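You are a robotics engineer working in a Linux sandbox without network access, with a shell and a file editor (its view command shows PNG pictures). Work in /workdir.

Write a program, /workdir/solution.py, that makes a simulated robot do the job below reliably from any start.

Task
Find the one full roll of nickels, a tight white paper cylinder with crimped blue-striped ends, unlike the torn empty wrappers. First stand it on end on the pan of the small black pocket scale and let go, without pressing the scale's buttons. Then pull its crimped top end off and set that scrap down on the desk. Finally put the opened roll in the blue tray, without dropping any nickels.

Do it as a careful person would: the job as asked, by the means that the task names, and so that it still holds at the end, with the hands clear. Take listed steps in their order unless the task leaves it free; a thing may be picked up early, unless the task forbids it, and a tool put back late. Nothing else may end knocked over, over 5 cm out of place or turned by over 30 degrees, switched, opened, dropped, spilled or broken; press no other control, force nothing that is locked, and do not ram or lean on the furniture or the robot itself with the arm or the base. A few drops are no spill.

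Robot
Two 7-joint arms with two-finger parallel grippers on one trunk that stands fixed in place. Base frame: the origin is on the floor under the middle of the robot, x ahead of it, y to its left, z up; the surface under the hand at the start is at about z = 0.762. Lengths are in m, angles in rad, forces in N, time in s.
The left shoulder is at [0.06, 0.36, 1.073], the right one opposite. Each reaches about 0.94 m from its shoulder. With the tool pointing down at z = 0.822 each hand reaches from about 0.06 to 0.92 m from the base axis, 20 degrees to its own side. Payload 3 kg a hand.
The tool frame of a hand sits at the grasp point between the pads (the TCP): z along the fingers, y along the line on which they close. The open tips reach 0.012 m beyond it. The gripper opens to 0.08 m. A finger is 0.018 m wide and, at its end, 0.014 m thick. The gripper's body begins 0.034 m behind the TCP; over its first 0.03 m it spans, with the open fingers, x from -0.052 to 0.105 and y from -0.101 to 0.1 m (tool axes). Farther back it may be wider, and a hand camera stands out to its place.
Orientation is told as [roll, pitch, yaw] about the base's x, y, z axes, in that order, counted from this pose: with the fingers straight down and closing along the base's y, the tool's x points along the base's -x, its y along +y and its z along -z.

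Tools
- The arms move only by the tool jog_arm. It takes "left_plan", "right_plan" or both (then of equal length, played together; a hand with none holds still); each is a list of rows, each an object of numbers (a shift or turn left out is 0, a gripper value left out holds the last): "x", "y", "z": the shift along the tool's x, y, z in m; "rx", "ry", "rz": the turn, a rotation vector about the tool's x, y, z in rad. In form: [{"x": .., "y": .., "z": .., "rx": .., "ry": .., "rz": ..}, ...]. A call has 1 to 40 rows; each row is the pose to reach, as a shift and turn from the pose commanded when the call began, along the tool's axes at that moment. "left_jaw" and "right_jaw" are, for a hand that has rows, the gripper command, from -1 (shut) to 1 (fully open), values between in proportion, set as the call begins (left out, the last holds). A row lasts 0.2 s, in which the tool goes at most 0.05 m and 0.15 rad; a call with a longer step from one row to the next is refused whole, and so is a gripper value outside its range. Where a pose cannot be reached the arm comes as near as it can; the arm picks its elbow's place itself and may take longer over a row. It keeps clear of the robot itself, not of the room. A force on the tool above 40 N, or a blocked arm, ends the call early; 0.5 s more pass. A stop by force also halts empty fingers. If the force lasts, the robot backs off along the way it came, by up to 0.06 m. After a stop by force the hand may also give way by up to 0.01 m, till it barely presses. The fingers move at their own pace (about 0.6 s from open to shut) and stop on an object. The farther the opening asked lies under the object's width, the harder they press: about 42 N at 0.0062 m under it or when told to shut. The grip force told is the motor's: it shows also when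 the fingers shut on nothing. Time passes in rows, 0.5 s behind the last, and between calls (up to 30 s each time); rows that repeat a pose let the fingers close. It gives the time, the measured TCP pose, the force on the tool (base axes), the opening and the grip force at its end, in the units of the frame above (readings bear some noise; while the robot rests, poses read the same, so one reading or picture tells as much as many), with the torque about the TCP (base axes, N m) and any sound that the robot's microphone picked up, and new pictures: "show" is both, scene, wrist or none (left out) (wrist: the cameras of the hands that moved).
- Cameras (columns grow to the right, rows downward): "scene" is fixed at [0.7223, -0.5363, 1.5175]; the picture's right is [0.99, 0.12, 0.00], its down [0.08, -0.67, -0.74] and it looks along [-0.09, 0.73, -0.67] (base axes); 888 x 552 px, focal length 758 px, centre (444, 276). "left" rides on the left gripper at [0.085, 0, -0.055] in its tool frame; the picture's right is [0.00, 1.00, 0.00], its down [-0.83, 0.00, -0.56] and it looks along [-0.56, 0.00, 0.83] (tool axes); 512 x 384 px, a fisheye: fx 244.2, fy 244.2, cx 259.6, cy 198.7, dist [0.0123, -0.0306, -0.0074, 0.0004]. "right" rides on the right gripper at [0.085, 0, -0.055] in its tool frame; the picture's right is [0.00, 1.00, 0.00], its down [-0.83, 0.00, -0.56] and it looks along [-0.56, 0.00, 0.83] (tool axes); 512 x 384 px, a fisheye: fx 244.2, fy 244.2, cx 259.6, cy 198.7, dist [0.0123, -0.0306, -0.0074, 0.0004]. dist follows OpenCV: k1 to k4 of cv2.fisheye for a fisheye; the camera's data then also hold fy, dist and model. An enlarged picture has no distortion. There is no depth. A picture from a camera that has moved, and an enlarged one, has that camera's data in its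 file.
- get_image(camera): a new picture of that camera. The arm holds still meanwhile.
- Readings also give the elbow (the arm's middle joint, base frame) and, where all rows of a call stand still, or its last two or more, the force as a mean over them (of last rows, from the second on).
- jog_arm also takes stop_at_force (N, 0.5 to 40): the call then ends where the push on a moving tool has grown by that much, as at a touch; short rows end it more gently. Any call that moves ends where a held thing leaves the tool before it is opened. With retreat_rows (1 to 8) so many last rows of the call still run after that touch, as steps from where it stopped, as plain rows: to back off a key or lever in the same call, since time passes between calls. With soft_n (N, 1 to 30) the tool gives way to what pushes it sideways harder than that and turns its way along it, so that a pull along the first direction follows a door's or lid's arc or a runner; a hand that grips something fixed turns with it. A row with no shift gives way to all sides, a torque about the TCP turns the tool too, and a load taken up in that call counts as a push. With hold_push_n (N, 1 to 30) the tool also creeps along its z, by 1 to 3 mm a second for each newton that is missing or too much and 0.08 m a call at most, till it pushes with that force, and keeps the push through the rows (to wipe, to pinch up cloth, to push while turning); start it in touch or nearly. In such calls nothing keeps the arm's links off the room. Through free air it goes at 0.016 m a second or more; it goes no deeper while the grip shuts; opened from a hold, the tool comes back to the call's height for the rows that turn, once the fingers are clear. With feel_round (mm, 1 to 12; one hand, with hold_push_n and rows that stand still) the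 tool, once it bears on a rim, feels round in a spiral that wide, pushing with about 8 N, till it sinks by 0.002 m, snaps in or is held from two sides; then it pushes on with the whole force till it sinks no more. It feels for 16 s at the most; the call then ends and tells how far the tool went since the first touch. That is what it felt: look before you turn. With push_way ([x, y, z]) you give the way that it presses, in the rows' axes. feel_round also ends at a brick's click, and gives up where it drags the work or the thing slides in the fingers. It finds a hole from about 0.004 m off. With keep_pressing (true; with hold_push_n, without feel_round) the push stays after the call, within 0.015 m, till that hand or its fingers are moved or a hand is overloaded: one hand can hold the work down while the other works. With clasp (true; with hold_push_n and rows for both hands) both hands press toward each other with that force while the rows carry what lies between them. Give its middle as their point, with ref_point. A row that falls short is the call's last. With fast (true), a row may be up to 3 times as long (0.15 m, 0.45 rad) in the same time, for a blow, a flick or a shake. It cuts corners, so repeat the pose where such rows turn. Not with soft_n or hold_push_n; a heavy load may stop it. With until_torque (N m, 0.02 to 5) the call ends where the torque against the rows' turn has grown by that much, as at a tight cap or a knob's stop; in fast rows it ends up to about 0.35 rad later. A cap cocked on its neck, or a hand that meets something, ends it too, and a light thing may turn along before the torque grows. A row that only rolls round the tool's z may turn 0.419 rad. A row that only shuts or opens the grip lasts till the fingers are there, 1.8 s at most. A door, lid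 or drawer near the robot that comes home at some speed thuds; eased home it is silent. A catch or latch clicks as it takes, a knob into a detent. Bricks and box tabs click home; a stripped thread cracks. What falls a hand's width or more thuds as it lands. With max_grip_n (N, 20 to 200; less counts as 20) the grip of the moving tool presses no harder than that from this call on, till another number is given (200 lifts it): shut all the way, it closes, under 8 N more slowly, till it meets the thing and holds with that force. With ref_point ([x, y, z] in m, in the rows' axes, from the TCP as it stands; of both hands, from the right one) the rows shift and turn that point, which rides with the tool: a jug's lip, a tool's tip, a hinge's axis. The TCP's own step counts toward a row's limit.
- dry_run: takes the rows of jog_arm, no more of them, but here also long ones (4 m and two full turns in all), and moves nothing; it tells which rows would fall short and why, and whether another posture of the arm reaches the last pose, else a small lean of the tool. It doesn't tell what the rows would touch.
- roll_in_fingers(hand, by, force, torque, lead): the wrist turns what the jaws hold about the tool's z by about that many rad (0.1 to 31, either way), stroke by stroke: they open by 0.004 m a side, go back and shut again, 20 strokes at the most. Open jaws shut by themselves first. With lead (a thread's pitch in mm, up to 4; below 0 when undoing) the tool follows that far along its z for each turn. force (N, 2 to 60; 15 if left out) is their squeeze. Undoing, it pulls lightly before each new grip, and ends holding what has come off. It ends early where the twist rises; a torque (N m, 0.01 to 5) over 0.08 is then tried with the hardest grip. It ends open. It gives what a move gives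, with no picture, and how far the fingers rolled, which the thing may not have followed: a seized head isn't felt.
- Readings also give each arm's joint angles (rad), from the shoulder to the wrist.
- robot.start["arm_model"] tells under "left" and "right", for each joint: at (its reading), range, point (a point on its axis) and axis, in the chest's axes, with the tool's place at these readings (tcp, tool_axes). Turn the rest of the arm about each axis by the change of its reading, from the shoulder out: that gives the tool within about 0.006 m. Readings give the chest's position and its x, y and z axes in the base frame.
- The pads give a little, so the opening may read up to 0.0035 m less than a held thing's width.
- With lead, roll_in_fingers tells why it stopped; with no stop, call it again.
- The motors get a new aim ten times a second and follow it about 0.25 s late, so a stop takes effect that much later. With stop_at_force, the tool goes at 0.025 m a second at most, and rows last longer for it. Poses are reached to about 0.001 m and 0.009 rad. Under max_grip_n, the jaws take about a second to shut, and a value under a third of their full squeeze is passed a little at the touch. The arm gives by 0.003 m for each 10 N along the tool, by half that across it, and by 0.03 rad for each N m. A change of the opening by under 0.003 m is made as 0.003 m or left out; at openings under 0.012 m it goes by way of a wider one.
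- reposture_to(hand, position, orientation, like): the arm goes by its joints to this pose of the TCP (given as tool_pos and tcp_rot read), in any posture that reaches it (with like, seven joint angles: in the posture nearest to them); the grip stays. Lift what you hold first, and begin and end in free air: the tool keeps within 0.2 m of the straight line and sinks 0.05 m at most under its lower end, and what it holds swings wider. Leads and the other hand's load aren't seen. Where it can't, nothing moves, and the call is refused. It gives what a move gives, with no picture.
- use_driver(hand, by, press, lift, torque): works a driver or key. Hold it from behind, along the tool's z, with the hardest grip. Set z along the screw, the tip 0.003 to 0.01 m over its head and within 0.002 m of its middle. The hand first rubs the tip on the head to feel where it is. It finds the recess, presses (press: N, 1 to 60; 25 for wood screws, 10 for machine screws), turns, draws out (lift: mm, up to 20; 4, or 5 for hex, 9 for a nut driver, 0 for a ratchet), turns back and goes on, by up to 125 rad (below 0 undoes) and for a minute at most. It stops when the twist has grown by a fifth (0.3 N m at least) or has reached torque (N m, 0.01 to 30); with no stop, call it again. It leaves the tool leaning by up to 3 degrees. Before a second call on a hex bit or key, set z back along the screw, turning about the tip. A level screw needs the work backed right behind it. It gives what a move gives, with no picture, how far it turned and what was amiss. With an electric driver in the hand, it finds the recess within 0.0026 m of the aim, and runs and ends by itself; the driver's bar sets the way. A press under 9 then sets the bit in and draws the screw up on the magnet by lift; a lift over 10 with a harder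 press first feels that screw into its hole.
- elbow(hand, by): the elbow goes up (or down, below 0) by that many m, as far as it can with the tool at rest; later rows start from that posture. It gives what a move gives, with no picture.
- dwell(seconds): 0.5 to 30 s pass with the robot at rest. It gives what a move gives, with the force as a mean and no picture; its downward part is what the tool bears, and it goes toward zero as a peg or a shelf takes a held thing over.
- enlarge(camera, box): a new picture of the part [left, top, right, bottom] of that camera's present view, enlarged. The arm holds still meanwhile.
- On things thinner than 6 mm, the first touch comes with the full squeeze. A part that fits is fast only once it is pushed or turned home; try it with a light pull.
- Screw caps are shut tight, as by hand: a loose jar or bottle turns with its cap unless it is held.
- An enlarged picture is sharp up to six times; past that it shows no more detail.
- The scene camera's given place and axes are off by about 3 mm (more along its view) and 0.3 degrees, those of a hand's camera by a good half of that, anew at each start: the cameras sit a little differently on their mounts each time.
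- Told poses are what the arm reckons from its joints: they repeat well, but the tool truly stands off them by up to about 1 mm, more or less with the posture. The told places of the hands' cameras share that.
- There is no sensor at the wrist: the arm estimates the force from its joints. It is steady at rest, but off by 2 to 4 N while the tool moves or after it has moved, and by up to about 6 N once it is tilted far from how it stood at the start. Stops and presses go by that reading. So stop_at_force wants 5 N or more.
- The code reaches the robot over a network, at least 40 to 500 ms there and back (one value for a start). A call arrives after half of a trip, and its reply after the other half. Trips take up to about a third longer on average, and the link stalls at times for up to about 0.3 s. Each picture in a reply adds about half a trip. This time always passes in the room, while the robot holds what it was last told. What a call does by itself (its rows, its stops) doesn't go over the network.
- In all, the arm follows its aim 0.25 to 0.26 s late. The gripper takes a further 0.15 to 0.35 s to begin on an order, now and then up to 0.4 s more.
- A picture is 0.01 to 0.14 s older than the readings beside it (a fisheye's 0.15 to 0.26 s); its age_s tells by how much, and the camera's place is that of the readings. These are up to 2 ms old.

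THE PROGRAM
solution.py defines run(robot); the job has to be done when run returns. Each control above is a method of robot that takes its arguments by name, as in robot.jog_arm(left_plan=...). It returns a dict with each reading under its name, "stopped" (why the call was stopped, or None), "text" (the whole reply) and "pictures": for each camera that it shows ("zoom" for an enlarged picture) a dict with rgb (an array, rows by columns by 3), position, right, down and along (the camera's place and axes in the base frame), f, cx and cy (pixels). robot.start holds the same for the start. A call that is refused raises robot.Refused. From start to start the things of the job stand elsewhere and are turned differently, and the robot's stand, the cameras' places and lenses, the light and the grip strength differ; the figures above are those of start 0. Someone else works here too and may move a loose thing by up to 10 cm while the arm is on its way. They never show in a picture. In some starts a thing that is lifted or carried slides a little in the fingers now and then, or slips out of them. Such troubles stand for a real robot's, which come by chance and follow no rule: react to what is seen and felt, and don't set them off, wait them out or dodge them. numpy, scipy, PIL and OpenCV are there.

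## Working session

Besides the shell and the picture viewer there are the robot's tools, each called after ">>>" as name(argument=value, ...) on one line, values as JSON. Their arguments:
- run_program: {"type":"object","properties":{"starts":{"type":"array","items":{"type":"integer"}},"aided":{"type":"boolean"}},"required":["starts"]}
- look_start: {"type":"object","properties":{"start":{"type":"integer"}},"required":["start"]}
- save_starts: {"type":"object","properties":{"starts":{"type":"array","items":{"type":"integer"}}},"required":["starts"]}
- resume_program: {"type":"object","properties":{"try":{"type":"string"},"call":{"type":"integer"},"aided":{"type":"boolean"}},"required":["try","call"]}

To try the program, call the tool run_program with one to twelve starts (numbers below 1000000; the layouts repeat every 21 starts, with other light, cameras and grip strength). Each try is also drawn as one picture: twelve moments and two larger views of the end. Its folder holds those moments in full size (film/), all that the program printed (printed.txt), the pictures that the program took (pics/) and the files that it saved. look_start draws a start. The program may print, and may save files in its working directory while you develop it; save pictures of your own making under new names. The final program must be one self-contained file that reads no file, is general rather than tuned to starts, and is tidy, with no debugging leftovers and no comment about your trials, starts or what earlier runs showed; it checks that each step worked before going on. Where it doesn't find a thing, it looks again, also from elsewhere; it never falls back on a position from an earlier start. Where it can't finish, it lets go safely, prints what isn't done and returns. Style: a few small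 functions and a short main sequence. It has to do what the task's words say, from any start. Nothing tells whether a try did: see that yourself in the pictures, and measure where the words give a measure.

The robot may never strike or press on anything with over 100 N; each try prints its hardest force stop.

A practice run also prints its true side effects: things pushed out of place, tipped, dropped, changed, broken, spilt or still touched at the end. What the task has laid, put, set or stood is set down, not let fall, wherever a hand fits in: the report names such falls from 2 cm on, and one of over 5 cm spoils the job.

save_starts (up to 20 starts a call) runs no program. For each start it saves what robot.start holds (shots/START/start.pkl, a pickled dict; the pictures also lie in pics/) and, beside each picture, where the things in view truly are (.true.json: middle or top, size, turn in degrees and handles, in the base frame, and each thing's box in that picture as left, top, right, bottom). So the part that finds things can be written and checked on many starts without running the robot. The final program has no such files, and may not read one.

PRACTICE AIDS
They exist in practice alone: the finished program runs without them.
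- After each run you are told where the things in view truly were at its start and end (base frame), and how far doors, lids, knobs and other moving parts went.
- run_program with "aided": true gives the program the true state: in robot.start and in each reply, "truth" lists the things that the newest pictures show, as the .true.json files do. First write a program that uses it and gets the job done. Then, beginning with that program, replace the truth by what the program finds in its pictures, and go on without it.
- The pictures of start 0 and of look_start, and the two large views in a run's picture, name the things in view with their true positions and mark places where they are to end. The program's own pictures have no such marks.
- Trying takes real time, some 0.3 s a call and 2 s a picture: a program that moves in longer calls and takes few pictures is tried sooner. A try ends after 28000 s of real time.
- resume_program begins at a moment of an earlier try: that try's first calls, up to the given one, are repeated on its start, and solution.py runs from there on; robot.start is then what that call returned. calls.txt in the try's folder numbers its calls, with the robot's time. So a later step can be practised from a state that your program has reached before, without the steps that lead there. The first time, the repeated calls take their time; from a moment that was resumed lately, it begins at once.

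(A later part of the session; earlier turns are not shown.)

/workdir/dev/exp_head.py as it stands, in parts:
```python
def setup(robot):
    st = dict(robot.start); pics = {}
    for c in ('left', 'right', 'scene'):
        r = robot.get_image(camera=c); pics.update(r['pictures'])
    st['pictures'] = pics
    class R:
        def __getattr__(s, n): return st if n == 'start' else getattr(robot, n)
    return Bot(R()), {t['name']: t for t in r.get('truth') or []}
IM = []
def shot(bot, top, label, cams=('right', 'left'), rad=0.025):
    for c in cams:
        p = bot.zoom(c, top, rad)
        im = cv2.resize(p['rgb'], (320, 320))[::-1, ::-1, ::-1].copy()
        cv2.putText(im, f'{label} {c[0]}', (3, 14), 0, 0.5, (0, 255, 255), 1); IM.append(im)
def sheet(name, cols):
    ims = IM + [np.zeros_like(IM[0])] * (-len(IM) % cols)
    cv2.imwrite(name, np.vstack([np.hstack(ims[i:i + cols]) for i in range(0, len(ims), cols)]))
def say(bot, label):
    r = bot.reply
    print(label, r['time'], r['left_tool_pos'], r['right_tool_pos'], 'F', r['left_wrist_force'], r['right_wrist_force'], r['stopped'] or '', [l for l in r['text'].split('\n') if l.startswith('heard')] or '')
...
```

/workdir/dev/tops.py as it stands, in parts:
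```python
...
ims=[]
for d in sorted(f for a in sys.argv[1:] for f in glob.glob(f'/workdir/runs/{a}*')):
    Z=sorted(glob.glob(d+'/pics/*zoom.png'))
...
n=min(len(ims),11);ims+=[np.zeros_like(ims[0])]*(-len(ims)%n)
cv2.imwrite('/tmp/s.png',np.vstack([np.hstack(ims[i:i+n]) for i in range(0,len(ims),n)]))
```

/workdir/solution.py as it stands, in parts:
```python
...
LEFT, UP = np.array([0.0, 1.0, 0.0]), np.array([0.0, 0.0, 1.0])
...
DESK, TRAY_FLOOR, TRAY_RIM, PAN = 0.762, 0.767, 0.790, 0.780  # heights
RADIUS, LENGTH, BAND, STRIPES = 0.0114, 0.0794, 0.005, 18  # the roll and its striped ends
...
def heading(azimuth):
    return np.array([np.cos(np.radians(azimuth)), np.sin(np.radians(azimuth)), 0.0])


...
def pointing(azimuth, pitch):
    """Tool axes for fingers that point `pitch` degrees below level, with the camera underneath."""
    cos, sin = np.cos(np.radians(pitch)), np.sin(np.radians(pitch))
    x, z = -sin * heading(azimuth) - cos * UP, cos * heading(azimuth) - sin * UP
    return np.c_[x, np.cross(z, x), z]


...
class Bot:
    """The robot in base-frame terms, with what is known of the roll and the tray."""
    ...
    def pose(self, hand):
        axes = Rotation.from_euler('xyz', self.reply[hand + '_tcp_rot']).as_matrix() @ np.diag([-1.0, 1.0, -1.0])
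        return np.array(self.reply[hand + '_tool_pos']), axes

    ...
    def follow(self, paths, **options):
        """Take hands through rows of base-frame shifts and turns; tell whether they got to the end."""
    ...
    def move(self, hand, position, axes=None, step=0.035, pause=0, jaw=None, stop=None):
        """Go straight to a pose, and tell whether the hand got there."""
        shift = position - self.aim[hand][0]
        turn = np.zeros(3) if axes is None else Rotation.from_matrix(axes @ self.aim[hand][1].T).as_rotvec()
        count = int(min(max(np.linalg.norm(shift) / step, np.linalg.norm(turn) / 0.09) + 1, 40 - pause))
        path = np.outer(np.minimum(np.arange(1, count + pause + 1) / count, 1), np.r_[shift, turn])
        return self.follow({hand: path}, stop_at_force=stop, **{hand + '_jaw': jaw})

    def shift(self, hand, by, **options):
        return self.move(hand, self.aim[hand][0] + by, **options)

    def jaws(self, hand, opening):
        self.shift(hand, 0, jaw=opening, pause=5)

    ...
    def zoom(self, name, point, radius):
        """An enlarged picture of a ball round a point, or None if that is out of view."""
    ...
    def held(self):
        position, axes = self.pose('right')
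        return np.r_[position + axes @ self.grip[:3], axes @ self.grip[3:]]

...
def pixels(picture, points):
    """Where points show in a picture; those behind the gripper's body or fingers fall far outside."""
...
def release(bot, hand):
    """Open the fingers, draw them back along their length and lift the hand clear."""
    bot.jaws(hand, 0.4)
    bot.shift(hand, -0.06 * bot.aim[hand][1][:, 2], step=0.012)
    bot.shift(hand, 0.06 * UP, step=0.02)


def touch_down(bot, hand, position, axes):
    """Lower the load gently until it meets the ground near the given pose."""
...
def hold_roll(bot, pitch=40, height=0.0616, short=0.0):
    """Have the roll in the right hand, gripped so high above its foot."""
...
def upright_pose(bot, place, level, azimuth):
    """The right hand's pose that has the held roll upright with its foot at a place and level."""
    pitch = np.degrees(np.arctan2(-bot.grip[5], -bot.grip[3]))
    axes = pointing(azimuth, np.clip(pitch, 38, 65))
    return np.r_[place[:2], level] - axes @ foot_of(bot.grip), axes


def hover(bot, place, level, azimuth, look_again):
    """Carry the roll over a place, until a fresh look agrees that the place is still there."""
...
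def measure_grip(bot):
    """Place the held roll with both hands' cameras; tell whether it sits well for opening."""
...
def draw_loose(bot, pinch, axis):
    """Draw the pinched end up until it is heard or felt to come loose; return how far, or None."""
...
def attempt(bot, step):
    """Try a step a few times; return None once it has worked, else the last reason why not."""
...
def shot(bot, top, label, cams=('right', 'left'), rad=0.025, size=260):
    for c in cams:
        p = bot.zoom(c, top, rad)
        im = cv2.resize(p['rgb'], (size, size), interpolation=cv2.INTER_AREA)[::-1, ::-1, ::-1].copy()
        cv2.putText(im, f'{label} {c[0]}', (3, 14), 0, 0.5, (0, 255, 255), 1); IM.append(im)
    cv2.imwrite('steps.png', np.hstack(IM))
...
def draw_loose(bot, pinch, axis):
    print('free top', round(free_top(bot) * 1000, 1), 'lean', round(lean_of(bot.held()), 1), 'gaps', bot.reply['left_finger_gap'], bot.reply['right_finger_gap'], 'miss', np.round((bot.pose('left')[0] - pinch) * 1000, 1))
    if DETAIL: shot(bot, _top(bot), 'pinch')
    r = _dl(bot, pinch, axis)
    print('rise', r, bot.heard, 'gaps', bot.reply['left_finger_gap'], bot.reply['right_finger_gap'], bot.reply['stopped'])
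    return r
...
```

View /workdir/runs/045_start861304/steps.png

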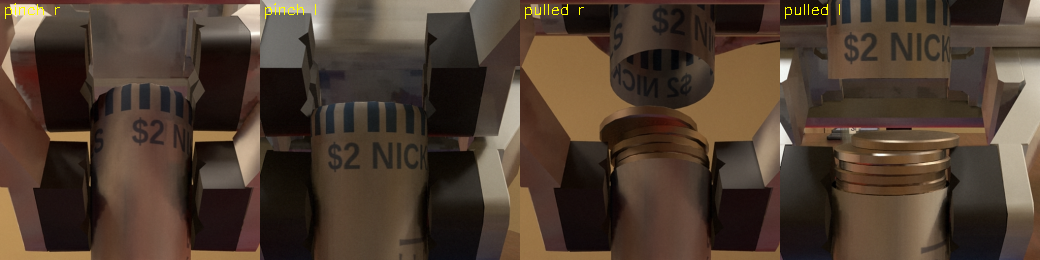

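```bash
cd /workdir && sed -n '/pull_end_off/p' runs/045_start861304/out.txt | cut -c1-230 | tail -24
```

```text
35 55.9 pull_end_off.hold_roll right [0.7479, 0.1637, 0.8741] gap 0.0233 28.0 F [0.4, 2.7, -0.8] [-2.9, 3.9, -2.8]  
36    pic pull_end_off.hold_roll.check_grip right [('nickel ', [0.751, 0.167, 0.852], 0), ('crimped', [0.751, 0.167, 0.885], 1), ('coin tr', [0.529, -0.037, 0.776], 0), ('scale p', [0.75, 0.17, 0.779], None)]
37 61.4 pull_end_off.hover right [0.5232, -0.0413, 0.8646] gap 0.0233 28.5 F [0.3, 2.4, -1.6] [2.4, 2.9, -3.7]  
38    pic pull_end_off.hover.check_grip right [('nickel ', [0.523, -0.037, 0.841], 1), ('crimped', [0.523, -0.037, 0.875], 1), ('coin tr', [0.529, -0.037, 0.776], 0), ('scale p', [0.75, 0.17, 0.779], None)]
39 67.0 pull_end_off.hover.tray_again left [0.5233, 0.0995, 0.9726] gap 0.0799 0.0 F [-1.5, 1.4, 0.4] [0.2, 2.7, -0.2]  
40    pic pull_end_off.hover.tray_again.find.spot_tray left [('nickel ', [0.523, -0.037, 0.841], 0), ('crimped', [0.523, -0.037, 0.875], 1), ('coin tr', [0.529, -0.037, 0.776], 0), ('scale p', [0.75, 0.17, 0.779], None)]
41 69.3 pull_end_off.hover right [0.5284, -0.0253, 0.8635] gap 0.0233 28.5 F [-1.3, 1.4, 0.2] [-0.9, -0.1, -1.6]  
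42    pic pull_end_off.hover.check_grip right [('nickel ', [0.528, -0.021, 0.841], 0), ('crimped', [0.528, -0.021, 0.874], 0), ('coin tr', [0.529, -0.037, 0.776], 0), ('scale p', [0.75, 0.17, 0.779], None)]
43 71.7 pull_end_off.hover.tray_again left [0.5286, 0.1148, 0.9725] gap 0.0799 0.0 F [-1.6, -0.6, -0.4] [-0.5, 2.1, -1.6]  
44    pic pull_end_off.hover.tray_again.find.spot_tray left [('nickel ', [0.528, -0.021, 0.841], 0), ('crimped', [0.528, -0.021, 0.874], 0), ('coin tr', [0.529, -0.037, 0.776], 0), ('scale p', [0.75, 0.17, 0.779], None)]
45 74.5 pull_end_off.measure_grip left [0.5286, 0.0451, 0.9118] gap 0.0481 0.1 F [-1.9, 1.8, 0.6] [-2.0, 3.0, -1.8]  
46    pic pull_end_off.measure_grip left [('nickel ', [0.528, -0.021, 0.841], 0), ('crimped', [0.528, -0.021, 0.874], 0), ('coin tr', [0.529, -0.037, 0.776], 0), ('scale p', [0.75, 0.17, 0.779], None)]
47    pic pull_end_off.measure_grip right [('nickel ', [0.528, -0.021, 0.841], 0), ('crimped', [0.528, -0.021, 0.874], 0), ('coin tr', [0.529, -0.037, 0.776], 0), ('scale p', [0.75, 0.17, 0.779], None)]
48 78.2 pull_end_off.pinch_and_pull.pinch_and_pull left [0.5287, 0.0103, 0.8892] gap 0.0481 0.0 F [-1.5, 0.8, -0.3] [-0.5, 2.9, -0.8]  
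49 80.5 pull_end_off.pinch_and_pull.pinch_and_pull left [0.528, -0.0193, 0.8892] gap 0.0481 0.3 F [-1.2, 1.2, -0.6] [-1.3, 2.6, -1.9]  
50 83.3 pull_end_off.pinch_and_pull.pinch_and_pull.jaws left [0.5285, -0.0194, 0.8895] gap 0.0222 28.4 F [-2.4, 0.9, -0.2] [-1.1, 2.5, -1.6]  
51    pic pull_end_off.pinch_and_pull.pinch_and_pull.draw_loose.shot right [('nickel ', [0.528, -0.021, 0.841], 0), ('crimped', [0.528, -0.021, 0.874], 0), ('coin tr', [0.529, -0.037, 0.776], 0), ('scale p', [0.75, 0.17, 0.779], N
52    pic pull_end_off.pinch_and_pull.pinch_and_pull.draw_loose.shot left [('nickel ', [0.528, -0.021, 0.841], 0), ('crimped', [0.528, -0.021, 0.874], 0), ('coin tr', [0.529, -0.037, 0.776], 0), ('scale p', [0.75, 0.17, 0.779], No
53 88.4 pull_end_off.pinch_and_pull.pinch_and_pull.draw_loose.draw_loose left [0.529, -0.0203, 0.8972] gap 0.0222 27.9 F [-1.5, 1.7, -15.3] [-1.7, 4.0, 12.4]  
54 89.8 pull_end_off.pinch_and_pull.pinch_and_pull.draw_loose.draw_loose left [0.5285, -0.02, 0.9021] gap 0.0222 28.1 F [-2.7, 0.7, -0.5] [-0.3, 3.2, -1.4]  ['heard: pop']
55 92.1 pull_end_off.pinch_and_pull.pinch_and_pull left [0.5284, -0.0199, 0.9098] gap 0.0222 28.4 F [-2.9, 0.7, -0.9] [-0.2, 3.6, -1.5]  
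56    pic pull_end_off.pinch_and_pull.shot right [('nickel ', [0.528, -0.021, 0.841], 0), ('crimped', [0.528, -0.021, 0.894], 0), ('coin tr', [0.529, -0.037, 0.776], 0), ('scale p', [0.75, 0.17, 0.779], None)]
57    pic pull_end_off.pinch_and_pull.shot left [('nickel ', [0.528, -0.021, 0.841], 0), ('crimped', [0.528, -0.021, 0.894], 0), ('coin tr', [0.529, -0.037, 0.776], 0), ('scale p', [0.75, 0.17, 0.779], None)]
58 96.0 pull_end_off left [0.5286, 0.0166, 0.9434] gap 0.0222 28.3 F [-1.1, 0.2, 0.7] [0.0, 3.4, -1.4]  
```

```bash
cd /workdir && cat > dev/exp_side.py <<'E'

def run(robot):
    bot, T = setup(robot)
    tcp, A = bot.pose('right')
    top = tcp + 0.010 * UP + 0.003 * LEFT
    bot.move('left', top + 0.12 * LEFT + 0.10 * UP)
    for az in (-45, -10):
        ok = bot.move('left', top - 0.13 * heading(az) + 0.04 * UP, pointing(az, 34)); say(bot, ok)
        p = bot.zoom('left', top, 0.028); im = p['rgb'][..., ::-1].copy()
        for sy in (-1, 1):
            P = np.array([tcp + A @ [x, sy * 0.01165, z] for x, z in ((-0.009, -0.012), (-0.009, 0.012), (0.009, 0.012), (0.009, -0.012))])
            cv2.polylines(im, [np.int32(np.stack(pixels(p, P), -1))], True, (0, 255, 0), 1)
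        IM.append(cv2.resize(im, (520, 520))[::-1, ::-1])
    print(T.get('nickel roll'), T.keys())
    sheet('steps.png', 2)
E
cat dev/main_v6.py dev/exp_head.py dev/exp_side.py > solution.py
```

```text
(no output)
```

>>> resume_program(try="045_start861304", call=58, aided=true)

```text
start 861304: the program ran to its end; ended at 106 s after 8 calls; force stops 0; side effects: roll is still touched; roll/cap is still touched; picture: runs/046_start861304/film.png
truly, at the start (base frame, m): nickel roll middle [0.873, -0.057, 0.803], turned -90.0 degrees; scale pan top [0.75, 0.17, 0.78], turned -90.0 degrees; coin tray middle [0.529, -0.037, 0.776], turned -91.0 degrees; scale power button middle [0.678, 0.198, 0.775], slid to -0.0 (shut 0.0, open 0.002); focus ring middle [0.788, 0.34, 0.896], turned to 0.0 degrees (shut 0.0, open 180.0); scale tare button middle [0.678, 0.142, 0.775], slid to -0.0 (shut 0.0, open 0.002); microscope power button middle [0.742, 0.285, 0.777], slid to -0.0 (shut 0.0, open 0.002); coin microscope middle [0.8, 0.34, 0.896], turned -90.0 degrees; pocket scale middle [0.73, 0.17, 0.767], turned -90.0 degrees; scale pan middle [0.75, 0.17, 0.779], slid to 0.0 (shut 0.0, open 0.003); coin case lid middle [0.569, 0.485, 0.785], turned to -0.0 degrees (shut 0.0, open 105.0); nickel middle [0.602, 0.469, 0.773], turned -70.0 degrees; nickel middle [0.648, -0.251, 0.763], turned -90.0 degrees; coin case middle [0.57, 0.485, 0.77], turned -90.0 degrees; nickel middle [0.65, -0.31, 0.763], turned -80.0 degrees; nickel middle [0.651, -0.187, 0.763], turned -10.0 degrees
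truly, at the end (base frame, m): nickel roll middle [0.528, -0.021, 0.841], turned -23.0 degrees; scale pan top [0.75, 0.17, 0.78], turned -90.0 degrees; coin tray middle [0.529, -0.037, 0.776], turned -91.0 degrees; crimped wrapper end middle [0.439, 0.069, 0.899], turned 20.0 degrees; nickel middle [0.644, -0.086, 0.763], turned -15.0 degrees; nickel middle [0.646, -0.11, 0.763], turned -20.0 degrees; nickel middle [0.648, -0.136, 0.763], turned -12.0 degrees; nickel middle [0.649, -0.163, 0.763], turned -5.0 degrees; nickel middle [0.651, -0.187, 0.763], turned -10.0 degrees; scale tare button middle [0.678, 0.142, 0.775], slid to -0.0 (shut 0.0, open 0.002); nickel middle [0.648, -0.251, 0.763], turned -90.0 degrees; scale power button middle [0.678, 0.198, 0.775], slid to -0.0 (shut 0.0, open 0.002); pocket scale middle [0.73, 0.17, 0.767], turned -90.0 degrees; scale pan middle [0.75, 0.17, 0.779], slid to 0.0 (shut 0.0, open 0.003); nickel middle [0.65, -0.31, 0.763], turned -80.0 degrees; large loupe lens middle [0.734, -0.287, 0.771], turned to -145.0 degrees (shut 0.0, open -170.0)
truly, parts that move: scale power button slides from 0 (shut) to 2 (open) mm: -0 at the start, -0 to -0 on the way, -0 at the end; focus ring turns from 0 (shut) to 180 (open) degrees: 0 at the start, 0 to 0 on the way, 0 at the end; scale tare button slides from 0 (shut) to 2 (open) mm: -0 at the start, -0 to -0 on the way, -0 at the end; microscope power button slides from 0 (shut) to 2 (open) mm: -0 at the start, -0 to -0 on the way, -0 at the end; scale pan slides from 0 (shut) to 3 (open) mm: 0 at the start, 0 to 2.6 on the way, 0 at the end; coin case lid turns from 0 (shut) to 105 (open) degrees: -0 at the start, -0 to -0 on the way, -0 at the end; large loupe lens turns from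 0 (shut) to -170 (open) degrees: -145 at the start, -145 to -145 on the way, -145 at the end
True 102.9 [0.4372, 0.0712, 0.9145] [0.5283, -0.0253, 0.8636] F [-0.5, 2.6, -1.1] [-0.7, 1.6, -1.3]  
False 105.2 [0.4373, 0.0711, 0.9146] [0.5282, -0.0253, 0.8636] F [-0.4, 2.6, -0.8] [-0.7, 1.6, -1.3]  
{'name': 'nickel roll', 'centre': [0.528, -0.021, 0.841], 'size': [0.023, 0.023, 0.079], 'yaw': -23.0, 'tilt': 0, 'foot_top_z': [0.801, 0.88]} dict_keys(['nickel roll', 'scale pan', 'coin tray', 'crimped wrapper end', 'nickel', 'scale tare button', 'scale power button', 'pocket scale', 'large loupe lens'])
```

View /workdir/runs/046_start861304/steps.png

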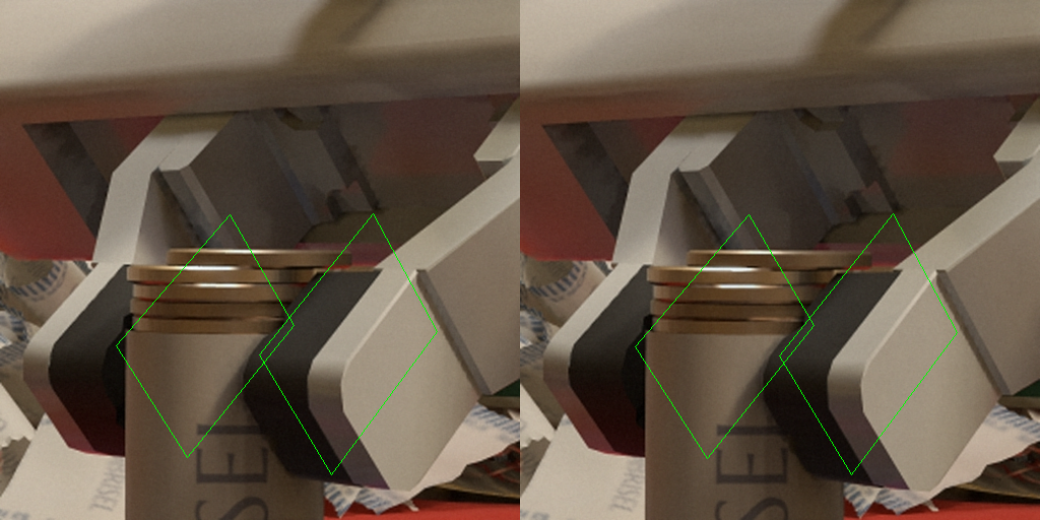

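```bash
cd /workdir && cat > dev/exp_twist.py <<'E'

def turn_about(bot, hand, point, vec, n):
    p, A = bot.aim[hand]
    path = []
    for k in range(1, n + 1):
        R = Rotation.from_rotvec(np.asarray(vec) * k / n)
        path.append(np.r_[point + R.apply(p - point) - p, R.as_rotvec()])
    return bot.follow({hand: np.array(path)})
def run(robot):
    bot, T = setup(robot)
    c = np.array(T['nickel roll']['centre']); rim = c + 0.0267 * UP
    shot(bot, rim + 0.01 * UP, 'popped', cams=('right',))
    bot.shift('left', -0.0115 * UP, step=0.002); release(bot, 'left')
    bot.shift('right', -0.028 * UP, step=0.006); bot.shift('right', -0.012 * UP, step=0.001, stop=5)
    bot.jaws('right', 0.4); bot.shift('right', -0.06 * bot.aim['right'][1][:, 2], step=0.012)
    bot.shift('right', -0.09 * LEFT)
    T = {t['name']: t for t in robot.get_image(camera='right')['truth']}
    c = np.array(T['nickel roll']['centre']); rim = c + 0.0267 * UP; print(T['nickel roll'], T['crimped wrapper end'])
    cap = np.array(T['crimped wrapper end']['centre'])
    A = pointing(-90, 90); g = np.r_[cap[:2], rim[2] + 0.013 + 0.005]
    bot.move('left', g + 0.04 * UP, A, jaw=0.0); bot.move('left', g, A, step=0.005); bot.jaws('left', -1); say(bot, 'pinched')
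    print(bot.reply['left_finger_gap'])
    def peek(label):
        bot.shift('left', 0.009 * UP, step=0.002, pause=2); shot(bot, rim + 0.01 * UP, label, cams=('right',), rad=0.022); bot.shift('left', -0.009 * UP, step=0.002)
    bot.shift('left', 0.003 * UP, step=0.002); peek('loose')
    print(turn_about(bot, 'left', rim, UP * 0.8, 8)); print(turn_about(bot, 'left', rim, -UP * 0.8, 8)); peek('twist 45')
    print(turn_about(bot, 'left', rim, UP * 1.6, 16)); print(turn_about(bot, 'left', rim, -UP * 1.6, 16)); peek('twist 90')
    bot.shift('left', 0.004 * UP, step=0.002)
    for a in (0.2, 0.4):
        print(turn_about(bot, 'left', rim + 0.0135 * UP, [-a, 0, 0], 8)); shot(bot, rim + 0.01 * UP, f'tilt {a}', cams=('right',), rad=0.022); turn_about(bot, 'left', rim + 0.0135 * UP, [a, 0, 0], 8)
    bot.shift('left', 0.005 * UP, step=0.002); shot(bot, rim + 0.01 * UP, 'after', cams=('right',), rad=0.022)
    bot.shift('left', 0.008 * UP, step=0.002); shot(bot, rim + 0.01 * UP, 'off', cams=('right',), rad=0.022)
    sheet('steps.png', 4)
E
cat dev/main_v6.py dev/exp_head.py dev/exp_twist.py > solution.py
```

```text
(no output)
```

>>> resume_program(try="045_start861304", call=54, aided=true)

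```text
start 861304: the program ran to its end; ended at 173 s after 42 calls; force stops 0; side effects: roll/cap is still touched; picture: runs/047_start861304/film.png
truly, at the start (base frame, m): nickel roll middle [0.873, -0.057, 0.803], turned -90.0 degrees; scale pan top [0.75, 0.17, 0.78], turned -90.0 degrees; coin tray middle [0.529, -0.037, 0.776], turned -91.0 degrees; scale power button middle [0.678, 0.198, 0.775], slid to -0.0 (shut 0.0, open 0.002); focus ring middle [0.788, 0.34, 0.896], turned to 0.0 degrees (shut 0.0, open 180.0); scale tare button middle [0.678, 0.142, 0.775], slid to -0.0 (shut 0.0, open 0.002); microscope power button middle [0.742, 0.285, 0.777], slid to -0.0 (shut 0.0, open 0.002); coin microscope middle [0.8, 0.34, 0.896], turned -90.0 degrees; pocket scale middle [0.73, 0.17, 0.767], turned -90.0 degrees; scale pan middle [0.75, 0.17, 0.779], slid to 0.0 (shut 0.0, open 0.003); coin case lid middle [0.569, 0.485, 0.785], turned to -0.0 degrees (shut 0.0, open 105.0); nickel middle [0.602, 0.469, 0.773], turned -70.0 degrees; nickel middle [0.648, -0.251, 0.763], turned -90.0 degrees; coin case middle [0.57, 0.485, 0.77], turned -90.0 degrees; nickel middle [0.65, -0.31, 0.763], turned -80.0 degrees; nickel middle [0.651, -0.187, 0.763], turned -10.0 degrees
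truly, at the end (base frame, m): nickel roll middle [0.526, -0.024, 0.806], turned -33.0 degrees; scale pan top [0.75, 0.17, 0.78], turned -90.0 degrees; coin tray middle [0.529, -0.037, 0.776], turned -91.0 degrees; crimped wrapper end middle [0.529, -0.02, 0.865], turned -25.0 degrees; nickel middle [0.649, -0.163, 0.763], turned -5.0 degrees; nickel middle [0.648, -0.136, 0.763], turned -12.0 degrees; nickel middle [0.651, -0.187, 0.763], turned -10.0 degrees; nickel middle [0.646, -0.11, 0.763], turned -20.0 degrees; nickel middle [0.644, -0.086, 0.763], turned -15.0 degrees; nickel middle [0.648, -0.251, 0.763], turned -90.0 degrees; nickel middle [0.65, -0.31, 0.763], turned -80.0 degrees; scale tare button middle [0.678, 0.142, 0.775], slid to -0.0 (shut 0.0, open 0.002); large loupe lens middle [0.734, -0.287, 0.771], turned to -145.0 degrees (shut 0.0, open -170.0); folding loupe middle [0.72, -0.319, 0.771], turned -90.0 degrees; small loupe lens middle [0.713, -0.328, 0.771], turned to -0.0 degrees (shut 0.0, open -170.0); nickel middle [0.65, -0.377, 0.763], turned -100.0 degrees
truly, parts that move: scale power button slides from 0 (shut) to 2 (open) mm: -0 at the start, -0 to -0 on the way, -0 at the end; focus ring turns from 0 (shut) to 180 (open) degrees: 0 at the start, 0 to 0 on the way, 0 at the end; scale tare button slides from 0 (shut) to 2 (open) mm: -0 at the start, -0 to -0 on the way, -0 at the end; microscope power button slides from 0 (shut) to 2 (open) mm: -0 at the start, -0 to -0 on the way, -0 at the end; scale pan slides from 0 (shut) to 3 (open) mm: 0 at the start, 0 to 2.6 on the way, 0 at the end; coin case lid turns from 0 (shut) to 105 (open) degrees: -0 at the start, -0 to -0 on the way, -0 at the end; large loupe lens turns from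 0 (shut) to -170 (open) degrees: -145 at the start, -145 to -145 on the way, -145 at the end; small loupe lens turns from 0 (shut) to -170 (open) degrees: -0 at the start, -0 to -0 on the way, -0 at the end
{'name': 'nickel roll', 'centre': [0.528, -0.02, 0.806], 'size': [0.023, 0.023, 0.079], 'yaw': -23.0, 'tilt': 0, 'foot_top_z': [0.766, 0.846]} {'name': 'crimped wrapper end', 'centre': [0.529, -0.02, 0.845], 'size': [0.023, 0.023, 0.014], 'yaw': -24.0, 'tilt': 1, 'foot_top_z': [0.838, 0.853]}
pinched 122.6 [0.5287, -0.0197, 0.8506] [0.5278, -0.1609, 0.8682] F [0.6, 0.5, 0.0] [-0.5, 2.3, 1.0]  
0.0226
True
True
True
True
True
True
```

View /workdir/runs/047_start861304/steps.png

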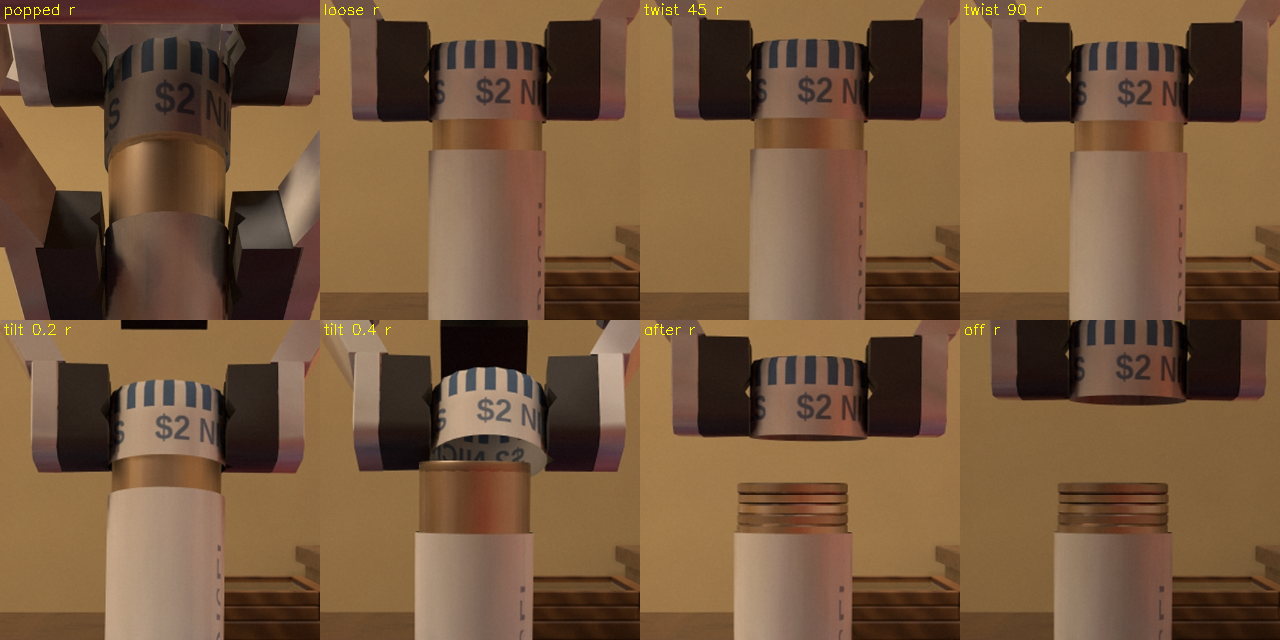

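```bash
cd /workdir && cat > dev/exp_free.py <<'E'

IM = []
def shot(bot, top, label, cams=('right', 'left'), rad=0.02, size=200):
    for c in cams:
        p = bot.zoom(c, top, rad)
        im = cv2.resize(p['rgb'], (size, size), interpolation=cv2.INTER_AREA)[::-1, ::-1, ::-1].copy()
        cv2.putText(im, f'{label} {c[0]}', (3, 14), 0, 0.5, (0, 255, 255), 1); IM.append(im)
    cv2.imwrite('steps.png', np.hstack(IM))
def run(robot):
    bot = Bot(robot)
    attempt(bot, stand_on_scale)
    hold_roll(bot)
    place = hover(bot, bot.tray, TRAY_RIM + 0.012, 90, tray_again)
    touch_down(bot, 'right', *upright_pose(bot, place, TRAY_FLOOR, 90))
    measure_grip(bot)
    roll = bot.held()
    pinch = roll[:3] + (LENGTH / 2 + bot.pinch_height) * roll[3:] + 0.0035 * LEFT
    if bot.move('left', pinch + 0.03 * LEFT, step=0.015) and bot.move('left', pinch, step=0.005, stop=8):
        bot.jaws('left', -1)
    rise = draw_loose(bot, pinch, roll[3:])
    bot.jaws('right', 0.2)
    bot.move('left', pinch + 0.02 * roll[3:], step=0.002, pause=4)
    top = roll[:3] + 0.032 * UP
    shot(bot, top, '', cams=('right',))
    bot.shift('left', -0.05 * bot.aim['left'][1][:, 2], step=0.02)
    bot.move('left', top + 0.08 * UP + 0.06 * LEFT, pointing(-90, 70))
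    shot(bot, top, '', cams=('left',))
    print(rise, bot.heard)
E
cat dev/main_v5.py dev/exp_free.py > solution.py
cat > dev/pairs.py <<'E'
import sys,glob,cv2,numpy as np
ims=[]
for d in sorted(f for a in sys.argv[1:] for f in glob.glob(f'/workdir/runs/{a}*')):
    im=cv2.imread(d+'/steps.png')
    if im is None: continue
    im=np.vstack([cv2.resize(t,(150,150),interpolation=cv2.INTER_AREA) for t in np.hsplit(im,im.shape[1]//im.shape[0])])
    cv2.putText(im,d.split('/')[-1].replace('_start',' '),(1,146),0,0.4,(0,255,255),1);ims.append(im)
n=min(len(ims),8 if len(ims)!=12 else 6);ims+=[np.zeros_like(ims[0])]*(-len(ims)%n)
cv2.imwrite('/tmp/s.png',np.vstack([np.hstack(ims[i:i+n]) for i in range(0,len(ims),n)]))
E
```

```text
(no output)
```

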